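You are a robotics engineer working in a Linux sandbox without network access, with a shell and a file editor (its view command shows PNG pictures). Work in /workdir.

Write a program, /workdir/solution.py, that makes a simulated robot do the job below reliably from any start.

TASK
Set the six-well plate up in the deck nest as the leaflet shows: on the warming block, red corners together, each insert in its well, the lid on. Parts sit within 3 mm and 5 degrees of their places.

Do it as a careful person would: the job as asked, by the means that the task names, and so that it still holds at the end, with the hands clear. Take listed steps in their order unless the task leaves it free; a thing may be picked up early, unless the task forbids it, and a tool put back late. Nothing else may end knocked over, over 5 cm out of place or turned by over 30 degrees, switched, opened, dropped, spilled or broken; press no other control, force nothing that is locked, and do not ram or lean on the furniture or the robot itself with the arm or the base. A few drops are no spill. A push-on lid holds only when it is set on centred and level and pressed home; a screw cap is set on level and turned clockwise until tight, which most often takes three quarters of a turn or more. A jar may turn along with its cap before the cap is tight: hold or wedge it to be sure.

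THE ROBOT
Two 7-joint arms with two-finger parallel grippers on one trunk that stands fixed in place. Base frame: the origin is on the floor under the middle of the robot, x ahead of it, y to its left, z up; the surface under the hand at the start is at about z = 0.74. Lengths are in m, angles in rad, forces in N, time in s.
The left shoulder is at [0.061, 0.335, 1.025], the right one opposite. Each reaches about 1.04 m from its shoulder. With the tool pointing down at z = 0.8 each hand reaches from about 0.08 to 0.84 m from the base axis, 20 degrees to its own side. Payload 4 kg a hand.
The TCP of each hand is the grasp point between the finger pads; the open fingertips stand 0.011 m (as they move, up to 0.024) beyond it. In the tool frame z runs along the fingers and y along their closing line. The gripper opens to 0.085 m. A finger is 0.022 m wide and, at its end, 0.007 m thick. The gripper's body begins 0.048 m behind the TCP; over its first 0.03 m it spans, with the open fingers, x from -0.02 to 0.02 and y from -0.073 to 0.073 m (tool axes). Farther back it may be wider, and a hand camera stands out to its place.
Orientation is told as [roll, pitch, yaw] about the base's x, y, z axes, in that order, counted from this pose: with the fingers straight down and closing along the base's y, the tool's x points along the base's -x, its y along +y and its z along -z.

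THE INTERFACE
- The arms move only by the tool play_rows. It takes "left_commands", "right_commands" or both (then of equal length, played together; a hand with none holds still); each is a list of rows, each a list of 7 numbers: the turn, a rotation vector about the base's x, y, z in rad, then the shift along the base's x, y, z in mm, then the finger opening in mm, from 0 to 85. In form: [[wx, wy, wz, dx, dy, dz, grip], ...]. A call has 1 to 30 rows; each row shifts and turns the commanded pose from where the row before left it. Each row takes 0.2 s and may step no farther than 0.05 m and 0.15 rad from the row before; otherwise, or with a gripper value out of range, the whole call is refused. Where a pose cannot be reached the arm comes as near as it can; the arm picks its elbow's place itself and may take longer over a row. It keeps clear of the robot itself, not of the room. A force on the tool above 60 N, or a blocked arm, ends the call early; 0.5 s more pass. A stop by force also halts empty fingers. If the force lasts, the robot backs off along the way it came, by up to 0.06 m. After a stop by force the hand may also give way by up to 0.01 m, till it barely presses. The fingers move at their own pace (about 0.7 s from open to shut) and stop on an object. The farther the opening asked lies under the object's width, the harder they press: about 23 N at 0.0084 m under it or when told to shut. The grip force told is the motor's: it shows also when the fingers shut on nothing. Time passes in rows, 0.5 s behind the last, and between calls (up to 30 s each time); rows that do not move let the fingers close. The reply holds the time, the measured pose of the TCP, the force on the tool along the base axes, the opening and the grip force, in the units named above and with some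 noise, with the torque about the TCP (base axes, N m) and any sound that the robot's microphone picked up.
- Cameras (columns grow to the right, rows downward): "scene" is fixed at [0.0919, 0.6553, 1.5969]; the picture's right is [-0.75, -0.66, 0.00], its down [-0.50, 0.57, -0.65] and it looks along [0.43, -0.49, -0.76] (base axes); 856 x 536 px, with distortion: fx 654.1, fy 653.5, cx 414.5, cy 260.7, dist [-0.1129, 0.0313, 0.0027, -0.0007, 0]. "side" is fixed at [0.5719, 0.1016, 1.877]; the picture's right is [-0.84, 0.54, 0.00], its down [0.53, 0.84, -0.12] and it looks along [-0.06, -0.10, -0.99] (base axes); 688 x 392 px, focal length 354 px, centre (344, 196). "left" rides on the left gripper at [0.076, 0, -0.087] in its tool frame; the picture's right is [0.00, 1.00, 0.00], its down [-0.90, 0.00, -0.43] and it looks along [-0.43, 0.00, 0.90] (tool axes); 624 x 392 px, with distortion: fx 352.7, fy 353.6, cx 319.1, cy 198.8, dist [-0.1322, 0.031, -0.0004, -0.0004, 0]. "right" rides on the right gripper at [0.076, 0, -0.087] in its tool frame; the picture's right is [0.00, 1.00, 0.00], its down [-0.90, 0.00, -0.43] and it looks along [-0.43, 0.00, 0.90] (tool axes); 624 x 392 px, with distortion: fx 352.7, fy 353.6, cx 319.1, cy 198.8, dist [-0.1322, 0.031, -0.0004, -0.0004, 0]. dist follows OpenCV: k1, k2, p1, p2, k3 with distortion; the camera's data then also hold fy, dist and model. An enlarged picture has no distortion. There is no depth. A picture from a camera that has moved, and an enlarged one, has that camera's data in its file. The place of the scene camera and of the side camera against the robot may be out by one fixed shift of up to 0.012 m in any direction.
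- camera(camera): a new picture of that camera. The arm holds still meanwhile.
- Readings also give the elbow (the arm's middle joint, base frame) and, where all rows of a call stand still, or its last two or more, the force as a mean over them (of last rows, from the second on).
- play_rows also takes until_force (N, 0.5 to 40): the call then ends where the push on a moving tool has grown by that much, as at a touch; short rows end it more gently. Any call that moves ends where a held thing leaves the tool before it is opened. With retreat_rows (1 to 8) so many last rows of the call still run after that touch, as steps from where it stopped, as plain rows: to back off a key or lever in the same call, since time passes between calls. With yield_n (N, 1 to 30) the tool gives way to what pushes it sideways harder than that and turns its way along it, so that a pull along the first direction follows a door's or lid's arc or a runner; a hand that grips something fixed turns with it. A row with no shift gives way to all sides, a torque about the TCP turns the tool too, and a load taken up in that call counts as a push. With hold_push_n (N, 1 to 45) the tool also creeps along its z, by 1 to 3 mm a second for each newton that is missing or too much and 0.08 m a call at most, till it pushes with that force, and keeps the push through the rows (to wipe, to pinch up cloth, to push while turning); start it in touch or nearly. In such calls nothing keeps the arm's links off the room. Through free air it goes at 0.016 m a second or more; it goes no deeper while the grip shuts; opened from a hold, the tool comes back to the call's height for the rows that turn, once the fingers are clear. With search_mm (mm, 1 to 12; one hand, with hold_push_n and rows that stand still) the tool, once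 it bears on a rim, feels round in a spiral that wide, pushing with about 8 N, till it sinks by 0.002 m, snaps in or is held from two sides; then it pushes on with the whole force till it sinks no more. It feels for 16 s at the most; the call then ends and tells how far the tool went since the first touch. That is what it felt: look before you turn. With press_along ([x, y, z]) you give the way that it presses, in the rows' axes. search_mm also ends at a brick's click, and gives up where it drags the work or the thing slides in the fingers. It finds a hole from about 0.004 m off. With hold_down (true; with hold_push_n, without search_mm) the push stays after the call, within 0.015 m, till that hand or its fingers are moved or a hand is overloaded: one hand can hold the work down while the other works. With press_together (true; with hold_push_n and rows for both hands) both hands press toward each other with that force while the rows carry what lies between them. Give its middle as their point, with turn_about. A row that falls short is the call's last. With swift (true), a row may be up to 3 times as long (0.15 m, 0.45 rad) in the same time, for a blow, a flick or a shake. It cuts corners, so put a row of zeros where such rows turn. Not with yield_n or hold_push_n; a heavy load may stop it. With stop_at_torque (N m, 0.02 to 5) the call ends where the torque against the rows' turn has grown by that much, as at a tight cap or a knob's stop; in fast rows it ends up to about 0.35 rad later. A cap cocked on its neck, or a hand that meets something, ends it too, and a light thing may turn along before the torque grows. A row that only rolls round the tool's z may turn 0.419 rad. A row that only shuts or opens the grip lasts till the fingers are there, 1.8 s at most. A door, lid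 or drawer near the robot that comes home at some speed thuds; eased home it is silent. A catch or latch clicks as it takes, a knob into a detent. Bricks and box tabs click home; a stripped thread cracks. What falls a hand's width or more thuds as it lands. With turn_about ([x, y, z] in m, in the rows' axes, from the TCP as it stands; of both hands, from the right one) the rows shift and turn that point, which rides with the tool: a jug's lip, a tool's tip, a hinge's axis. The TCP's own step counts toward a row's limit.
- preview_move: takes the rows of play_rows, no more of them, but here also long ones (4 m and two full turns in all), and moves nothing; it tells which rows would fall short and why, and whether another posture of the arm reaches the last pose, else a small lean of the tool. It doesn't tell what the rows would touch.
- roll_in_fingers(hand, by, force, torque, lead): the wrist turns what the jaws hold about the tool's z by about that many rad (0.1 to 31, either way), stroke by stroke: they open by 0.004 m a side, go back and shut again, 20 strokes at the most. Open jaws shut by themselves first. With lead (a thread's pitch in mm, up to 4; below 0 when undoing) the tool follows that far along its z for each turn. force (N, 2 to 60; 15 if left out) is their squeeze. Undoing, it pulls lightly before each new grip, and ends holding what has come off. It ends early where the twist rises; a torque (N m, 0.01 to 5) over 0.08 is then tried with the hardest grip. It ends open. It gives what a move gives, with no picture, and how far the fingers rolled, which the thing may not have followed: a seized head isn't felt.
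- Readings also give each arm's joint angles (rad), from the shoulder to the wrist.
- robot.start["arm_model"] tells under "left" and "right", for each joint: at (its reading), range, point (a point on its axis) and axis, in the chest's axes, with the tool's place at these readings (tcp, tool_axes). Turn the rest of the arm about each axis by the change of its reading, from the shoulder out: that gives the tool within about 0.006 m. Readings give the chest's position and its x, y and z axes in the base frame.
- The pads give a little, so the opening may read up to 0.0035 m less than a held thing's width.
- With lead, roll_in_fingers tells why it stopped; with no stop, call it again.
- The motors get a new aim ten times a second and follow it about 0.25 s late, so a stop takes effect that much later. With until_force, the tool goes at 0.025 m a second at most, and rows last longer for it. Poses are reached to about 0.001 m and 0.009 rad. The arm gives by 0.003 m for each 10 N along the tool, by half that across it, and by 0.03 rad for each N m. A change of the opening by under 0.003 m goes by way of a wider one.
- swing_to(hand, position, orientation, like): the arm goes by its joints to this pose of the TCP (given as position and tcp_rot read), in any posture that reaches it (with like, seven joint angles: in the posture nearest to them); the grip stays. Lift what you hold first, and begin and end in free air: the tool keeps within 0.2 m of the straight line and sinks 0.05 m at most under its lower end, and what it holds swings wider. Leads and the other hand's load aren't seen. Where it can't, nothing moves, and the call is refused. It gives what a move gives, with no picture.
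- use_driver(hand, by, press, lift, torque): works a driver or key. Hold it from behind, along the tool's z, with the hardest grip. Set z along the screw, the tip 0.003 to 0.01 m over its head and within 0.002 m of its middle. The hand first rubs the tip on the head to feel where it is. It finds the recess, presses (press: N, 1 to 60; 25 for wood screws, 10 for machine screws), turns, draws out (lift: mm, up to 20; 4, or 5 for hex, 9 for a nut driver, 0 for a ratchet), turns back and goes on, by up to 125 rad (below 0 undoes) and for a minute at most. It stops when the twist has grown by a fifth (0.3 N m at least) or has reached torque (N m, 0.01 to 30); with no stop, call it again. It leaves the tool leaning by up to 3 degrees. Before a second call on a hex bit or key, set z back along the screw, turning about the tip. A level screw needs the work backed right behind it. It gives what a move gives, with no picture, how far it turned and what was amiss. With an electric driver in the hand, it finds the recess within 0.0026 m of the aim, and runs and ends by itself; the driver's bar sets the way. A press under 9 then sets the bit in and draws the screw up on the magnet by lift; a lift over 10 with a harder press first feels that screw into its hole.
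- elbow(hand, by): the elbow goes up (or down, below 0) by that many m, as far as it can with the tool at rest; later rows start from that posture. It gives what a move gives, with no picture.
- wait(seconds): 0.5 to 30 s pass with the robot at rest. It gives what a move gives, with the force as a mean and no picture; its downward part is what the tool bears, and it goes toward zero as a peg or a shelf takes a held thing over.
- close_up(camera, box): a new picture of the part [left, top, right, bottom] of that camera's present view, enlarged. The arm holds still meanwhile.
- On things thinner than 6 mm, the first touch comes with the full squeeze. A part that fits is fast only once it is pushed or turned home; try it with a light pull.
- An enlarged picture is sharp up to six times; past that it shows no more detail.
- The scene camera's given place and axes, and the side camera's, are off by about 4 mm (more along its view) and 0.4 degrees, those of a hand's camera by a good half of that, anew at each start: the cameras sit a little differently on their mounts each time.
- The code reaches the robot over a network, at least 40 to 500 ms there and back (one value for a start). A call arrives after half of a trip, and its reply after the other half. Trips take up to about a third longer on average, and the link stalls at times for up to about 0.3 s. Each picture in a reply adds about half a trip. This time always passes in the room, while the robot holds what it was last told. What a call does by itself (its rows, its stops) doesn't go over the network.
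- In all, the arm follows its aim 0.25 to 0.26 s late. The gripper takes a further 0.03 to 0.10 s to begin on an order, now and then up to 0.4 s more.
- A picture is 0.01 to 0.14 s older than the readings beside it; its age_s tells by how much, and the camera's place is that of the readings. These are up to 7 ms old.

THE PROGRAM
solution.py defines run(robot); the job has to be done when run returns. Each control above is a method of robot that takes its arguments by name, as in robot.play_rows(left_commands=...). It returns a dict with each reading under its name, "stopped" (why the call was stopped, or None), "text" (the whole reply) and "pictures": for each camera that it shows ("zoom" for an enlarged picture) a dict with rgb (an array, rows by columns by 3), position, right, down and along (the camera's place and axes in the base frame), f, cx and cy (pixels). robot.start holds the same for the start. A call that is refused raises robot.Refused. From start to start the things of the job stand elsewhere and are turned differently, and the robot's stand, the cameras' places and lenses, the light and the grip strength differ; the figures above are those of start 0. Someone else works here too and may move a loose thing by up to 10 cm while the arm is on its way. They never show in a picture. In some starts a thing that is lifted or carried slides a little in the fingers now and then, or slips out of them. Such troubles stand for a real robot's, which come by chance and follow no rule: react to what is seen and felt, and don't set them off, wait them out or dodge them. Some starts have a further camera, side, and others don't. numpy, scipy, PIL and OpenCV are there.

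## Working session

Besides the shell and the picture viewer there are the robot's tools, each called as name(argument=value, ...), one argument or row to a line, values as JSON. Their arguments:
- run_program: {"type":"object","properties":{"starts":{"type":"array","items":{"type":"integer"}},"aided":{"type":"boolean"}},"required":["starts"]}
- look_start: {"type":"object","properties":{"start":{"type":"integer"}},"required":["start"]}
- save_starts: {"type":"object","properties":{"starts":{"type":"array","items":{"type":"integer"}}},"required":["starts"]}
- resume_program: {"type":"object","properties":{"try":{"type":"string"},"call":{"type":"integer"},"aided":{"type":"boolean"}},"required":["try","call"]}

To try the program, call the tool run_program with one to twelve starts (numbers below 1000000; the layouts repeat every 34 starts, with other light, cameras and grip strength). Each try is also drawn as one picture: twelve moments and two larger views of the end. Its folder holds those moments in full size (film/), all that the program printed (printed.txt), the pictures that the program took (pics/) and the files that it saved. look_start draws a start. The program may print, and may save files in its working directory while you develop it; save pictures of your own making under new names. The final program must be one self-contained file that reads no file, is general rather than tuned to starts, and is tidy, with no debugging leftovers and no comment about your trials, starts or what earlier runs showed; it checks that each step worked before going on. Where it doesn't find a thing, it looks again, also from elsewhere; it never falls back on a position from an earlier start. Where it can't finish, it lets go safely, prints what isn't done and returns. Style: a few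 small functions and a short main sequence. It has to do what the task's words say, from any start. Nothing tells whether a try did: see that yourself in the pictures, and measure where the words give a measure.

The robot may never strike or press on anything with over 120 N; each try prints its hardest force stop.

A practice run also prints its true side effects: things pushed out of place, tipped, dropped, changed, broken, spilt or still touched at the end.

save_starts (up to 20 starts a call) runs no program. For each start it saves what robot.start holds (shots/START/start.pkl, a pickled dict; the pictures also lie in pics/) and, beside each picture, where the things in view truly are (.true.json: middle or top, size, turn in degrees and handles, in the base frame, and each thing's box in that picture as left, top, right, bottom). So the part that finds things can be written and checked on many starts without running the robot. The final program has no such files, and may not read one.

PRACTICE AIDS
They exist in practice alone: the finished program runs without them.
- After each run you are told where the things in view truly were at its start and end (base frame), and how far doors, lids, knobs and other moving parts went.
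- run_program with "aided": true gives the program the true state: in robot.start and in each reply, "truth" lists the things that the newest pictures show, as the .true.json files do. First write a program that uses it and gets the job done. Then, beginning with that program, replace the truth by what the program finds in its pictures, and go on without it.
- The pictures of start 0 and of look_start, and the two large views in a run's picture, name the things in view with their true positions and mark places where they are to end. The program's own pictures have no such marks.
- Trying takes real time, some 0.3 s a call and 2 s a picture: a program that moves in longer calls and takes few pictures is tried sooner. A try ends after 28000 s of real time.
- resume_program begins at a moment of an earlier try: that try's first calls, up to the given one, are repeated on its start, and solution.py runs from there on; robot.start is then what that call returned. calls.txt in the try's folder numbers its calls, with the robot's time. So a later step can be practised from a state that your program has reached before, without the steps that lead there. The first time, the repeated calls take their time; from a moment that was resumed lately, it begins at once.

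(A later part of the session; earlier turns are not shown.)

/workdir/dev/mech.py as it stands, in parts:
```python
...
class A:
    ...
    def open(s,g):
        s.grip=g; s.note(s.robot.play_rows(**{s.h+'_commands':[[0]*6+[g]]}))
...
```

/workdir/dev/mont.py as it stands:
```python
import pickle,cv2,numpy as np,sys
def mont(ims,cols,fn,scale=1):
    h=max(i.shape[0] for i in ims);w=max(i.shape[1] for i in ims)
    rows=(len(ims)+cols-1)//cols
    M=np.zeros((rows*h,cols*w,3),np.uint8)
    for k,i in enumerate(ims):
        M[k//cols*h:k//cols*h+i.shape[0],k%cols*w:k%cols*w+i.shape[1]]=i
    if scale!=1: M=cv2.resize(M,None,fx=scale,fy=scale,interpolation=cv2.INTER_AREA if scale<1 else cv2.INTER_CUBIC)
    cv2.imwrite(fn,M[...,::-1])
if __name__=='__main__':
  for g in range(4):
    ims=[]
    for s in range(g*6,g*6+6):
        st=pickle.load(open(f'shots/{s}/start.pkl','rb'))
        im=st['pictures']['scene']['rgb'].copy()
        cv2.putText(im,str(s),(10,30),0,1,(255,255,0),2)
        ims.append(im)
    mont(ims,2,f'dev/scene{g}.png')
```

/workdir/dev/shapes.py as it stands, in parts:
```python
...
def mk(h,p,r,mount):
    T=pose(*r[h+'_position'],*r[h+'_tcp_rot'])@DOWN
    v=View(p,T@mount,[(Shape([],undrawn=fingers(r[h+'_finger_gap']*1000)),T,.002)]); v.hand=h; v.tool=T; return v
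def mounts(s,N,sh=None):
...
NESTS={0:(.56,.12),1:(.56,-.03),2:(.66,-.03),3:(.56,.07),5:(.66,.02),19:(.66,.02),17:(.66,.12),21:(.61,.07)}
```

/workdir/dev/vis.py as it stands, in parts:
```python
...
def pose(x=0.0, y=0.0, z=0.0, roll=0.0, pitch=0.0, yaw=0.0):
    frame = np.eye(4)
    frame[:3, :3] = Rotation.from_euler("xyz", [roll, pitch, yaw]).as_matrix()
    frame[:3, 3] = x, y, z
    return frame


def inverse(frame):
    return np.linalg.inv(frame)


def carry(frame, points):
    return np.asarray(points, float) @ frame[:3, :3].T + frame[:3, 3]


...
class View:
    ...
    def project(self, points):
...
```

View /workdir/dev/a.png

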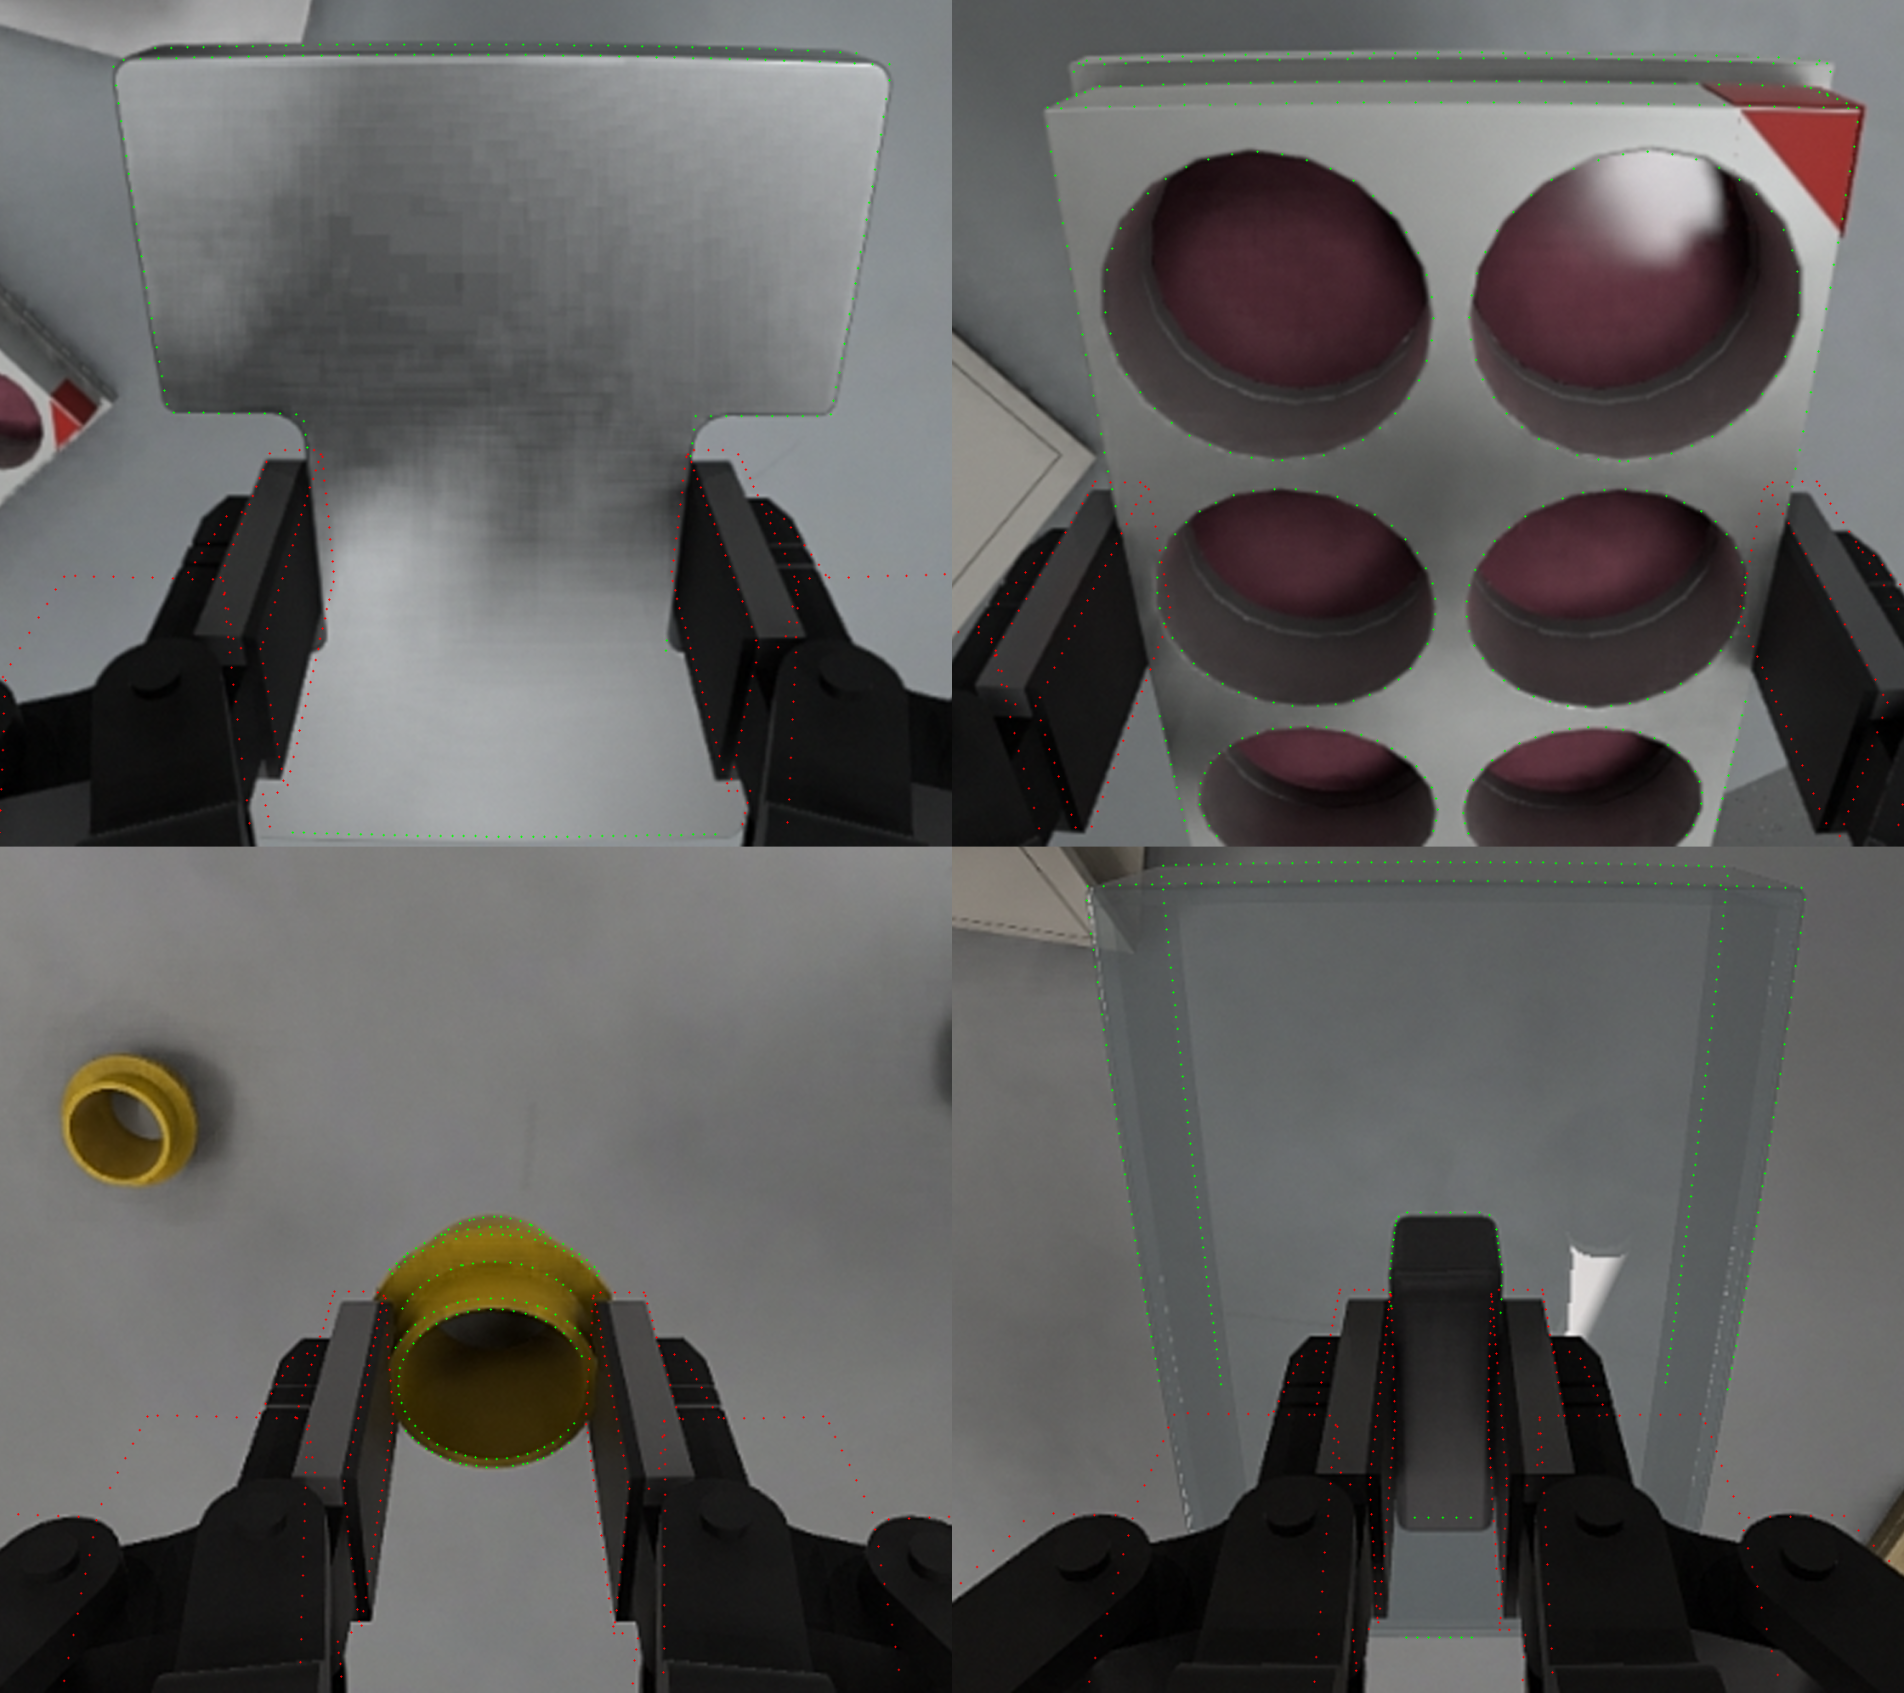

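```bash
cd /workdir/dev; cat > t1.py <<'E'
from shapes import *
ims=[]
for s,B in ((1,pose(.846,.01,.74,0,0,np.radians(-82))),(3,pose(.859,.052,.74,0,0,np.radians(-91)))):
    M,sc,c=mounts(s,NESTS[s])
    _,log=pickle.load(open(f'/workdir/runs/007_start{s}/log.pkl','rb'))
    for k in (4,5):
        t,h,p,r=log[k]; v=mk(h,p,r,M[h])
        F=B@pose(0,-.0965,0.0,np.radians(55),0,0)
        a,b=np.meshgrid(np.arange(-.23,.23,.0005),np.arange(.33,-.03,-.0005))
        P=carry(F,np.stack([a,b,0*a],-1)); uv=v.project(carry(inverse(v.frame),P)).astype(np.float32)
        im=cv2.remap(v.rgb,uv[...,0],uv[...,1],cv2.INTER_CUBIC)
        for x in (-.21,0,.21): cv2.line(im,(int((x+.23)/.0005),0),(int((x+.23)/.0005),800),(255,0,0))
        for y in (0,.1,.2,.3): cv2.line(im,(0,int((.33-y)/.0005)),(920,int((.33-y)/.0005)),(255,0,0))
        ims.append(im)
mont(ims,2,'a.png',1)
ims=[]
for s in (0,1,17,5):
    st=pickle.load(open(f'/workdir/shots/{s}/start.pkl','rb')); ims.append(st['pictures']['scene']['rgb'])
mont(ims,2,'b.png',1)
E
python t1.py
```

```text
(no output)
```

View /workdir/dev/a.png

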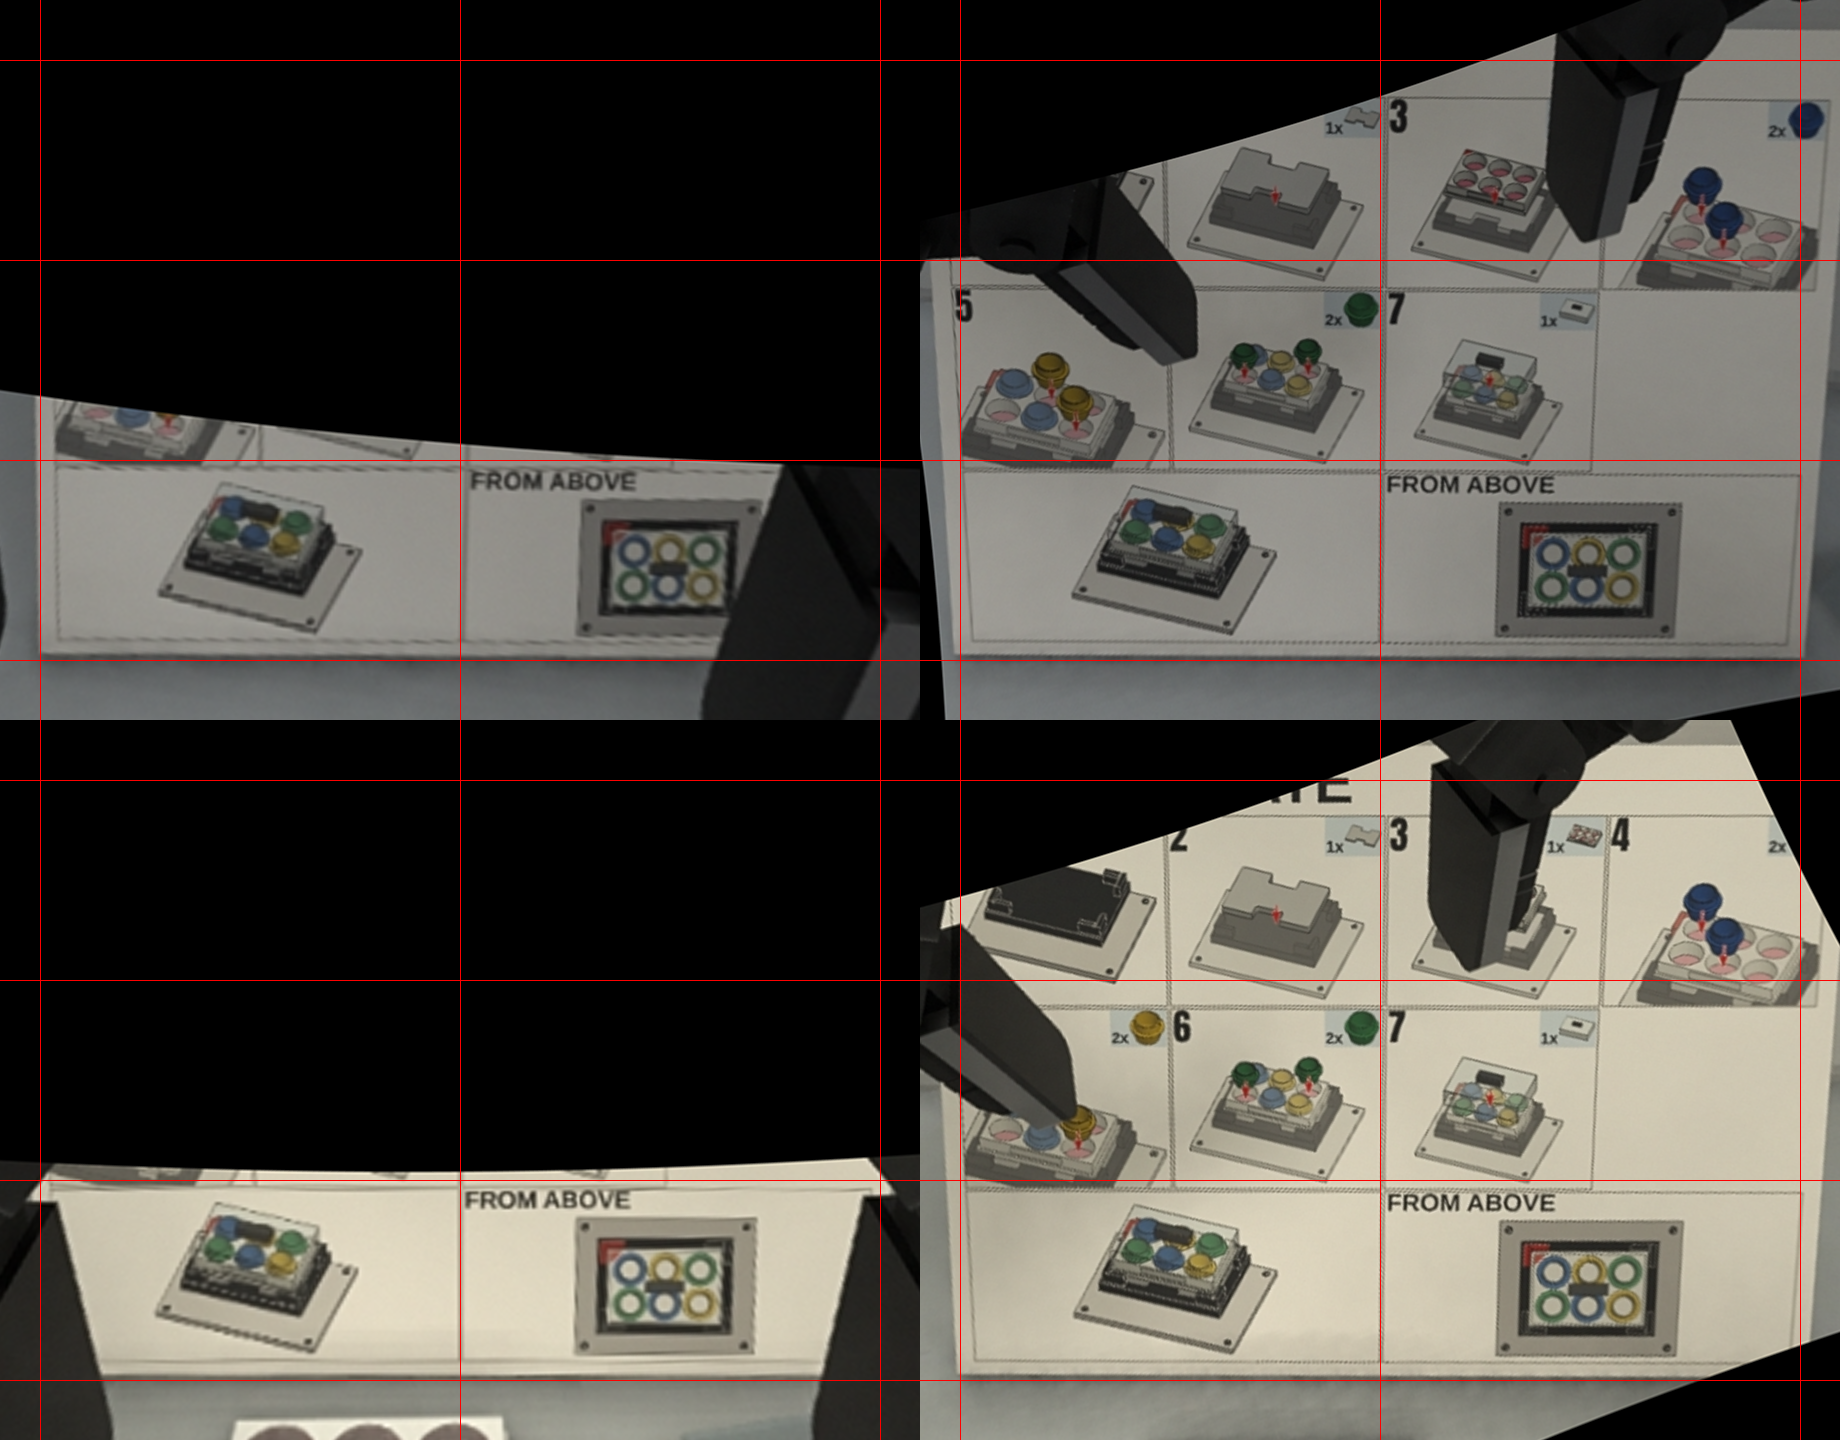

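View /workdir/dev/b.png

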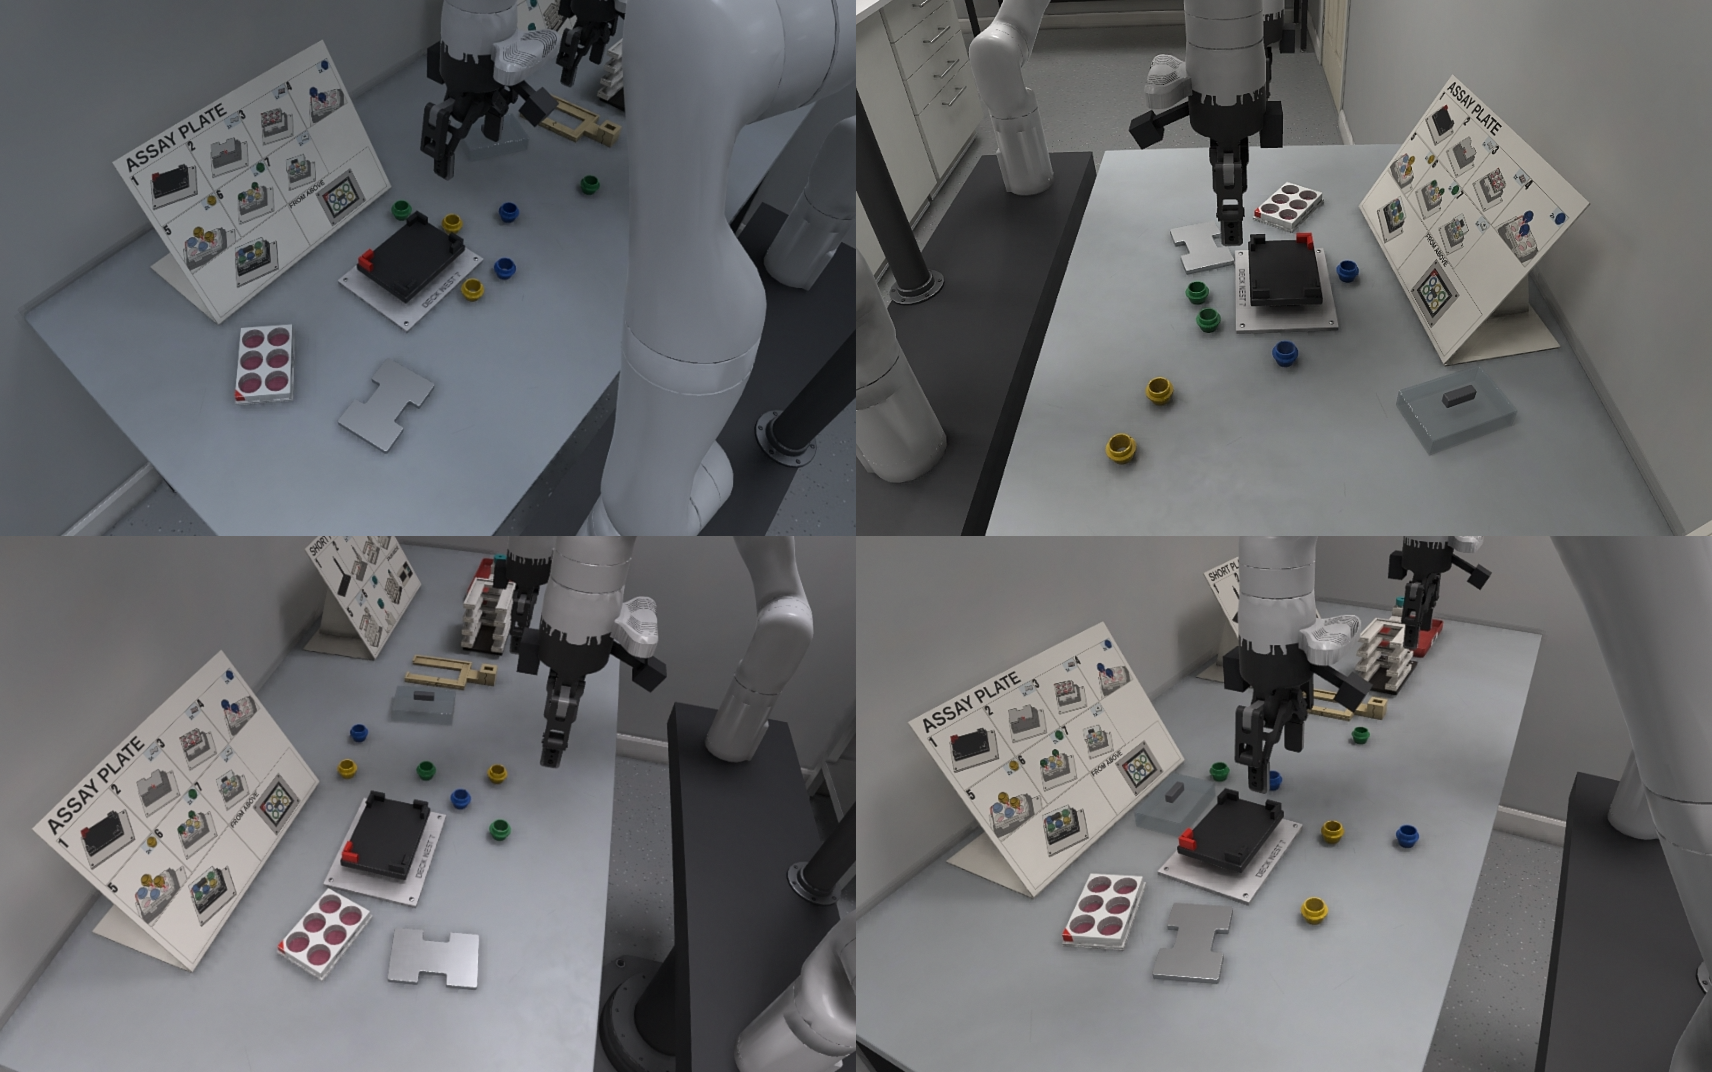

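```bash
cd /workdir; python - <<'E'
import pickle,numpy as np
for s in range(0,24,2):
    st=pickle.load(open(f'shots/{s}/start.pkl','rb'))
    print(s,st['left_position'],st['left_tcp_rot'],st['right_position'],st['right_tcp_rot'],st['chest position'],st['left_joint angles'][6],st['right_joint angles'][6])
print(st.keys()); print(st['arm_model']['left'])
print({k:v for k,v in st['pictures']['left'].items() if k!='rgb'})
E
cat runs/008_start1/calls.txt | head -20; ls runs/008_start1
```

```text
0 [0.4291, 0.1658, 1.1096] [0.0, 0.0, 0.0] [0.4922, -0.2307, 1.0051] [0.0, -0.002, 0.0] [-0.0, -0.0001, 1.0248] 2.641 2.452
2 [0.5308, 0.1168, 1.0204] [0.0, 0.0, 0.0] [0.4637, -0.2835, 1.0469] [0.0, 0.0, 0.0] [-0.0001, 0.0001, 1.0249] 2.468 2.405
4 [0.4523, 0.0824, 1.1026] [0.0, 0.0, 0.002] [0.4326, -0.3295, 1.0987] [0.0, -0.002, 0.0] [0.0002, -0.0001, 1.0247] 2.473 2.487
6 [0.5055, 0.1998, 1.0489] [0.0, 0.0, 0.002] [0.4666, -0.2787, 1.0993] [0.0, -0.001, 0.0] [0.0001, -0.0001, 1.0247] 2.599 2.557
8 [0.494, 0.2264, 1.023] [0.0, 0.0, 0.002] [0.4934, -0.2287, 1.0511] [0.0, -0.002, 0.0] [-0.0, 0.0001, 1.0249] 2.714 2.443
10 [0.4423, 0.1257, 1.0426] [0.0, 0.0, 0.0] [0.4731, -0.2674, 1.0383] [0.0, 0.0, 0.0] [0.0, -0.0001, 1.0247] 2.487 2.464
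12 [0.3754, 0.0244, 1.0379] [0.0, 0.0, 0.002] [0.5353, -0.4068, 1.0189] [0.0, 0.0, 0.002] [-0.0001, -0.0001, 1.0249] 2.353 -2.443
14 [0.5306, 0.1175, 1.0233] [0.0, -0.002, 0.002] [0.4721, -0.2692, 1.0919] [0.0, 0.0, 0.0] [-0.0001, -0.0, 1.0247] 2.494 2.445
16 [0.4412, 0.1304, 1.0592] [0.0, 0.0, 0.0] [0.5379, -0.3228, 1.0023] [0.0, -0.002, 0.0] [0.0003, 0.0, 1.0249] 2.414 2.611
18 [0.4343, 0.1511, 1.0553] [0.0, 0.0, 0.002] [0.4414, -0.1286, 1.0668] [0.0, 0.0, 0.0] [-0.0, -0.0001, 1.0249] 2.475 2.443
20 [0.443, 0.1235, 1.0753] [0.0, 0.0, 0.0] [0.4284, -0.1672, 1.1075] [0.0, 0.0, 0.0] [0.0, -0.0, 1.0247] 2.489 2.524
22 [0.5325, 0.239, 1.0009] [0.0, 0.0, 0.0] [0.5126, -0.1805, 1.0164] [0.0, 0.0, 0.0] [-0.0001, -0.0001, 1.0249] 2.363 2.48
dict_keys(['stopped', 'text', 'clock', 'left_position', 'left_tcp_rot', 'left_wrist_force', 'left_wrist_torque', 'left_finger_gap', 'left_grasp_force', 'left_joint angles', 'left_elbow', 'right_position', 'right_tcp_rot', 'right_wrist_force', 'right_wrist_torque', 'right_finger_gap', 'right_grasp_force', 'right_joint angles', 'right_elbow', 'chest position', 'chest axes', 'pictures', 'arm_model'])
{'at': [-0.44907, 0.75887, -1.25576, 1.40342, 0.71681, 1.48074, 2.3637], 'range': [[-3.05433, 3.05433], [-2.19911, 2.19911], [-3.05433, 3.05433], [0.03491, 2.53073], [-3.05433, 3.05433], [-2.04204, 2.04204], [-3.05433, 3.05433]], 'point': [[0.06, 0.33, -0.1284], [0.0577, 0.3348, 0.0], [0.1853, 0.4034, 0.1527], [0.3126, 0.4626, 0.3095], [0.4575, 0.3133, 0.295], [0.5326, 0.2392, 0.2856], [0.5325, 0.239, 0.1181]], 'axis': [[0.0, 0.0, -1.0], [-0.4342, 0.9008, 0.0], [0.6198, 0.2988, 0.7257], [0.487, 0.5787, -0.6542], [0.71, -0.6985, -0.0893], [0.7013, 0.7128, 0.0002], [0.0006, -0.0003, -1.0]], 'slides': [False, False, False, False, False, False, False],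 'tcp': [0.5326, 0.239, -0.0239], 'tool_axes': [[-1.0, -0.0006, -0.0006], [-0.0006, 1.0, -0.0003], [0.0006, -0.0003, -1.0]]}
{'position': array([0.4559, 0.2393, 1.0877]), 'right': array([ 1.e-04,  1.e+00, -1.e-04]), 'down': array([ 0.9024, -0.    ,  0.4308]), 'along': array([ 4.308e-01, -2.000e-04, -9.024e-01]), 'f': 352.7, 'cx': 319.1, 'cy': 198.8, 'fy': 353.6, 'dist': array([-0.1322,  0.031 , -0.0004, -0.0004,  0.    ]), 'model': 'radial', 'age_s': 0.049}
1 2.4 s play_rows
2 3.8 s play_rows
3 6.2 s play_rows
4 7.2 s play_rows
5 7.9 s play_rows
6 8.8 s play_rows
7 11.1 s play_rows
8 12.1 s play_rows
9 13.4 s play_rows
10 14.6 s play_rows
11 15.4 s play_rows
12 17.1 s play_rows
13 18.7 s play_rows
14 19.6 s play_rows
15 20.3 s play_rows
16 21.1 s play_rows
17 21.9 s play_rows
18 22.7 s play_rows
19 23.5 s play_rows
20 24.3 s play_rows
calls.txt
film
film.png
log.pkl
log.txt
pics
printed.txt
solution.py
```

```bash
mkdir -p /workdir/dev && cd /workdir/dev && cat > main.py <<'E'
"""Sets the six-well plate up in the deck nest: warming block, plate, six inserts, lid.

Parts are found by fitting their edge models to pictures from the hand cameras.
Models are given in mm; frames are 4 x 4 matrices in m; a stance is a hand's [x, y, z, roll, pitch, yaw].
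"""
import itertools
from dataclasses import dataclass, field
from functools import lru_cache

import cv2
import numpy as np
from scipy.ndimage import gaussian_filter, maximum_filter
from scipy.spatial import ConvexHull
from scipy.spatial.transform import Rotation

MM = 0.001


class Trouble(Exception):
    """A step did not work."""


# ---------------------------------------------------------------- geometry

def pose(x=0.0, y=0.0, z=0.0, roll=0.0, pitch=0.0, yaw=0.0):
    frame = np.eye(4)
    frame[:3, :3] = Rotation.from_euler("xyz", [roll, pitch, yaw]).as_matrix()
    frame[:3, 3] = x, y, z
    return frame


def inverse(frame):
    return np.linalg.inv(frame)


def carry(frame, points):
    return np.asarray(points, float) @ frame[:3, :3].T + frame[:3, 3]


def unit(vectors):
    return vectors / (np.linalg.norm(vectors, axis=-1, keepdims=True) + 1e-12)


def apart(first, second):
    return np.linalg.norm(first[:3, 3] - second[:3, 3])


def raised(stance, height):
    return stance + [0, 0, height, 0, 0, 0]


def box(xs, ys, zs, fillet=0.0):
    corners = np.array(list(itertools.product(xs, ys, zs)), float)
    if not fillet:
        return corners
    ways = unit(np.array([w for w in itertools.product((0, 1, 2), repeat=3) if max(w) == 2], float))
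    signs = np.sign(corners - corners.mean(0))
    return (corners[:, None] + signs[:, None] * fillet * (ways - 1)).reshape(-1, 3)


def ring(radius, z, x=0.0, y=0.0, sides=32):
    angles = np.linspace(0, 2 * np.pi, sides + 1)
    return np.c_[x + radius * np.cos(angles), y + radius * np.sin(angles), np.full(sides + 1, z)]


def outline(quarter, z):
    """A closed line that is symmetric about x and y, from the corners in its first quarter."""
    half = quarter + [(x, -y) for x, y in quarter[::-1]]
    return np.array([(x, y, z) for x, y in half + [(-x, -y) for x, y in half] + half[:1]], float)


def mirrored(points, signs=((1, 1), (-1, 1), (1, -1), (-1, -1))):
    return [np.array(points, float) * [x, y, 1] for x, y in signs]


class Shape:
    """Convex solids and lines, with points spread along their edges. Undrawn solids only hide and collide."""

    def __init__(self, solids, lines=(), undrawn=(), step=2.0):
        hulls = [ConvexHull(np.array(points) * MM) for points in [*solids, *undrawn]]
        self.faces = [np.unique(hull.equations.round(7), axis=0) for hull in hulls]
        self.corners = [hull.points[hull.vertices] for hull in hulls]
        self.low, self.high = np.concatenate(self.corners).min(0), np.concatenate(self.corners).max(0)
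        edges = [[a * MM, b * MM, np.zeros(3), np.zeros(3)] for line in lines for a, b in zip(line, line[1:])]
        for hull in hulls[:len(solids)]:
            for i, j in ((i, j) for i, row in enumerate(hull.neighbors) for j in row if i < j):
                if hull.equations[i, :3] @ hull.equations[j, :3] < 0.9999:
                    ends = hull.points[np.intersect1d(hull.simplices[i], hull.simplices[j])]
                    edges.append([*ends, hull.equations[i, :3], hull.equations[j, :3]])
        edges = np.array(edges)
        ends = np.cumsum(np.linalg.norm(edges[:, 1] - edges[:, 0], axis=1))
        along = np.arange(step * MM / 2, ends[-1], step * MM)
        index = np.searchsorted(ends, along)
        first, last, self.left, self.right = edges[index].transpose(1, 0, 2)
        self.tangents = unit(last - first)
        self.points = last - self.tangents * (ends[index] - along)[:, None]
        self.sharp = np.sum(self.left * self.right, 1) < 0.3

    def hides(self, points, eye):
        hidden = np.zeros(len(points), bool)
        for faces in self.faces:
            start = points @ faces[:, :3].T + faces[:, 3] + 0.05 * MM
            rate = (eye - points) @ faces[:, :3].T + 1e-12
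            enter = np.where(rate < 0, -start / rate, 0).max(1)
            leave = np.where(rate > 0, -start / rate, 1).min(1)
            hidden |= np.maximum(enter, 0) < np.minimum(leave, 1)
        return hidden

    def seen_from(self, eye):
        """The indices of the edge points that show as an edge from the eye."""
        left, right = (np.sum(normals * (eye - self.points), 1) >= 0 for normals in (self.left, self.right))
        index = np.flatnonzero((left != right) | (left & self.sharp))
        return index[~self.hides(self.points[index], eye)]

    def distance(self, points, far=0.03):
        """How near the points come to the solids: below 0 inside, `far` at the most."""
        points = points[np.all((points > self.low - far) & (points < self.high + far), 1)]
        return min((points @ faces[:, :3].T + faces[:, 3]).max(1).min(initial=far) for faces in self.faces)


# ---------------------------------------------------------------- the hand

FINGERS_DOWN = pose(pitch=np.pi)
CAMERA_MOUNT = pose(0.0755, 0, -0.0868, pitch=-0.445) @ pose(yaw=np.pi / 2)
WRIST_BACK, WRIST_REACH = 0.3095, 0.720
HOVER = 0.04


def tool_frame(stance):
    return pose(*stance) @ FINGERS_DOWN


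def fingertip(gap):
    """How far the fingertips stand beyond the TCP (mm)."""
    return np.sqrt(57.0 ** 2 - (gap / 2 - 6) ** 2) - 32.9


def finger_solids(gap):
    half, tip = gap / 2, fingertip(gap)
    pad = box((-11, 11), (half, half + 7), (tip - 38, tip))
    back = np.r_[box((-7, 7), (half + 5, half + 11), [tip - 10]), box((-8, 8), (half + 5, half + 15), [tip - 40])]
    knuckle = np.r_[box((-19, 19), (half + 3, half + 19), (tip - 38, tip - 50)), box((-19, 19), (6, 20), [-85])]
    link = np.r_[box((-14, 14), (half + 5, half + 31), (tip - 48, tip - 64)),
                 box((-14, 14), (20, half * 0.45 + 55), (-92, -78))]
    return [side for part in (pad, back, knuckle, link) for side in mirrored(part, ((1, 1), (1, -1)))]


@lru_cache(maxsize=None)
def hand_points(gap):
    wrist = np.r_[ring(48, -80, sides=12), ring(48, -330, sides=12)]
    camera = np.r_[box((45, 108), (-22, 22), (-72, -110)), box((45, 100), (-48, 48), (-150, -210))]
    plug = box((-68, -40), (-22, 22), (-85, -140))
    return np.r_[Shape(finger_solids(gap), step=5).points, Shape([wrist, camera, plug], step=12).points]


# ---------------------------------------------------------------- the parts

@dataclass(eq=False)
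class Grip:
    frame: np.ndarray
    tilt: float
    width: float
    wide: float
    loose: float


@dataclass(eq=False)
class Kind:
    shape: Shape
    turns: int = 1
    grips: list = field(default_factory=list)
    marks: np.ndarray = None
    good: float = 0.3


@dataclass(eq=False)
class Thing:
    name: str
    kind: Kind
    tint: str = None
    base: "Thing" = None
    offset: np.ndarray = None
    frame: np.ndarray = None
    seated: bool = False

    @property
    def seat(self):
        return self.base.frame @ self.offset


def grips(width, height, wide, loose, yaws=(0,), tilts=(0, 0.15, 0.3, 0.45, 0.6)):
    """Grips across `width` with the fingertips `height` above the part's foot; `wide` and `loose` are the
    openings to come and to leave with. A tilted pad takes the part nearer to its lower corner."""
    found = []
    for yaw, tilt in itertools.product(yaws, sorted({sign * tilt for tilt in tilts for sign in (1, -1)})):
        aside = np.clip(18 * tilt, -6, 6)
        touch = pose(z=(height + (11 - abs(aside)) * np.sin(abs(tilt))) * MM, pitch=tilt, yaw=yaw)
        found.append(Grip(touch @ pose(-aside * MM, 0, fingertip(width) * MM) @ FINGERS_DOWN, tilt, width, wide, loose))
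    return found


WELLS = [(39.12 * column, 19.56 * row) for row in (1, -1) for column in (-1, 0, 1)]
WELL_TINTS = ["blue", "yellow", "green", "green", "blue", "yellow"]
TINTS = {"red": (1, 0.2, 0.18), "blue": (0.1, 0.35, 1), "yellow": (1, 0.78, 0.1), "green": (0.2, 1, 0.4)}
DECK_TOP, BLOCK_TOP, SKIRT_TOP, INSERT_FOOT = 46.2, 10.0, 5.5, 5.0

NEST = Kind(
    Shape([box((-100, 100), (-78, 78), (0, 6)), box((-75, 75), (-54, 54), (34, DECK_TOP), 2),
           *mirrored(np.r_[box((65, 73), (24.7, 51.7), (DECK_TOP, 58)), box((67.5, 73), (24.7, 51.7), [61])]),
           *mirrored(np.r_[box((45, 65), (43.7, 51.7), (DECK_TOP, 58)), box((45, 65), (46.2, 51.7), [61])])], step=2.5),
    marks=np.array([(-70, 30, 61), (-70, 38, 61), (-70, 48, 61), (-60, 49, 61), (-51, 49, 61)]))
BLOCK = Kind(
    Shape([], [outline([(20, 25), (20, 42.75), (64, 42.75)], z) for z in (0, BLOCK_TOP)],
          [box((-64, 64), (-25, 25), (0, BLOCK_TOP)), *mirrored(box((20, 64), (-42.75, 42.75), (0, BLOCK_TOP)))[:2]]),
    2, grips(50, 3, 66, 58, tilts=(0, 0.15, 0.3)))
PLATE = Kind(
    Shape([box((-64, 64), (-42.75, 42.75), (0, SKIRT_TOP)), box((-61.5, 61.5), (-40.25, 40.25), (SKIRT_TOP, 20))],
          [ring(17.7, 20, *well) for well in WELLS], step=2.5),
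    1, grips(80.5, 7.5, 85, 85, (0, np.pi), (0, 0.15, 0.3)), np.array([(-59, 38, 20), (-56, 38, 20), (-59, 35, 20)]))
INSERT = Kind(
    Shape([np.r_[ring(12.25, 0), ring(16, 15)], np.r_[ring(18.75, 15), ring(18.75, 17)],
           np.r_[ring(14.5, 17), ring(14.5, 26)]], [ring(12.85, 26)], step=1.5),
    24, grips(28.5, 18.3, 44, 34), ring(16.5, 17, sides=12))
LID = Kind(
    Shape([box((-21, 21), (-7, 7), (30, 47), 2)], [outline([(64.5, 43.5)], z) for z in (0, 32)]),
    2, grips(14, 34.5, 36, 26) + grips(42, 34.5, 60, 52, [np.pi / 2]))
LID.shape.low, LID.shape.high = np.array([-64.5, -43.5, 0]) * MM, np.array([64.5, 43.5, 47]) * MM
E
echo
```

```text
(no output)
```

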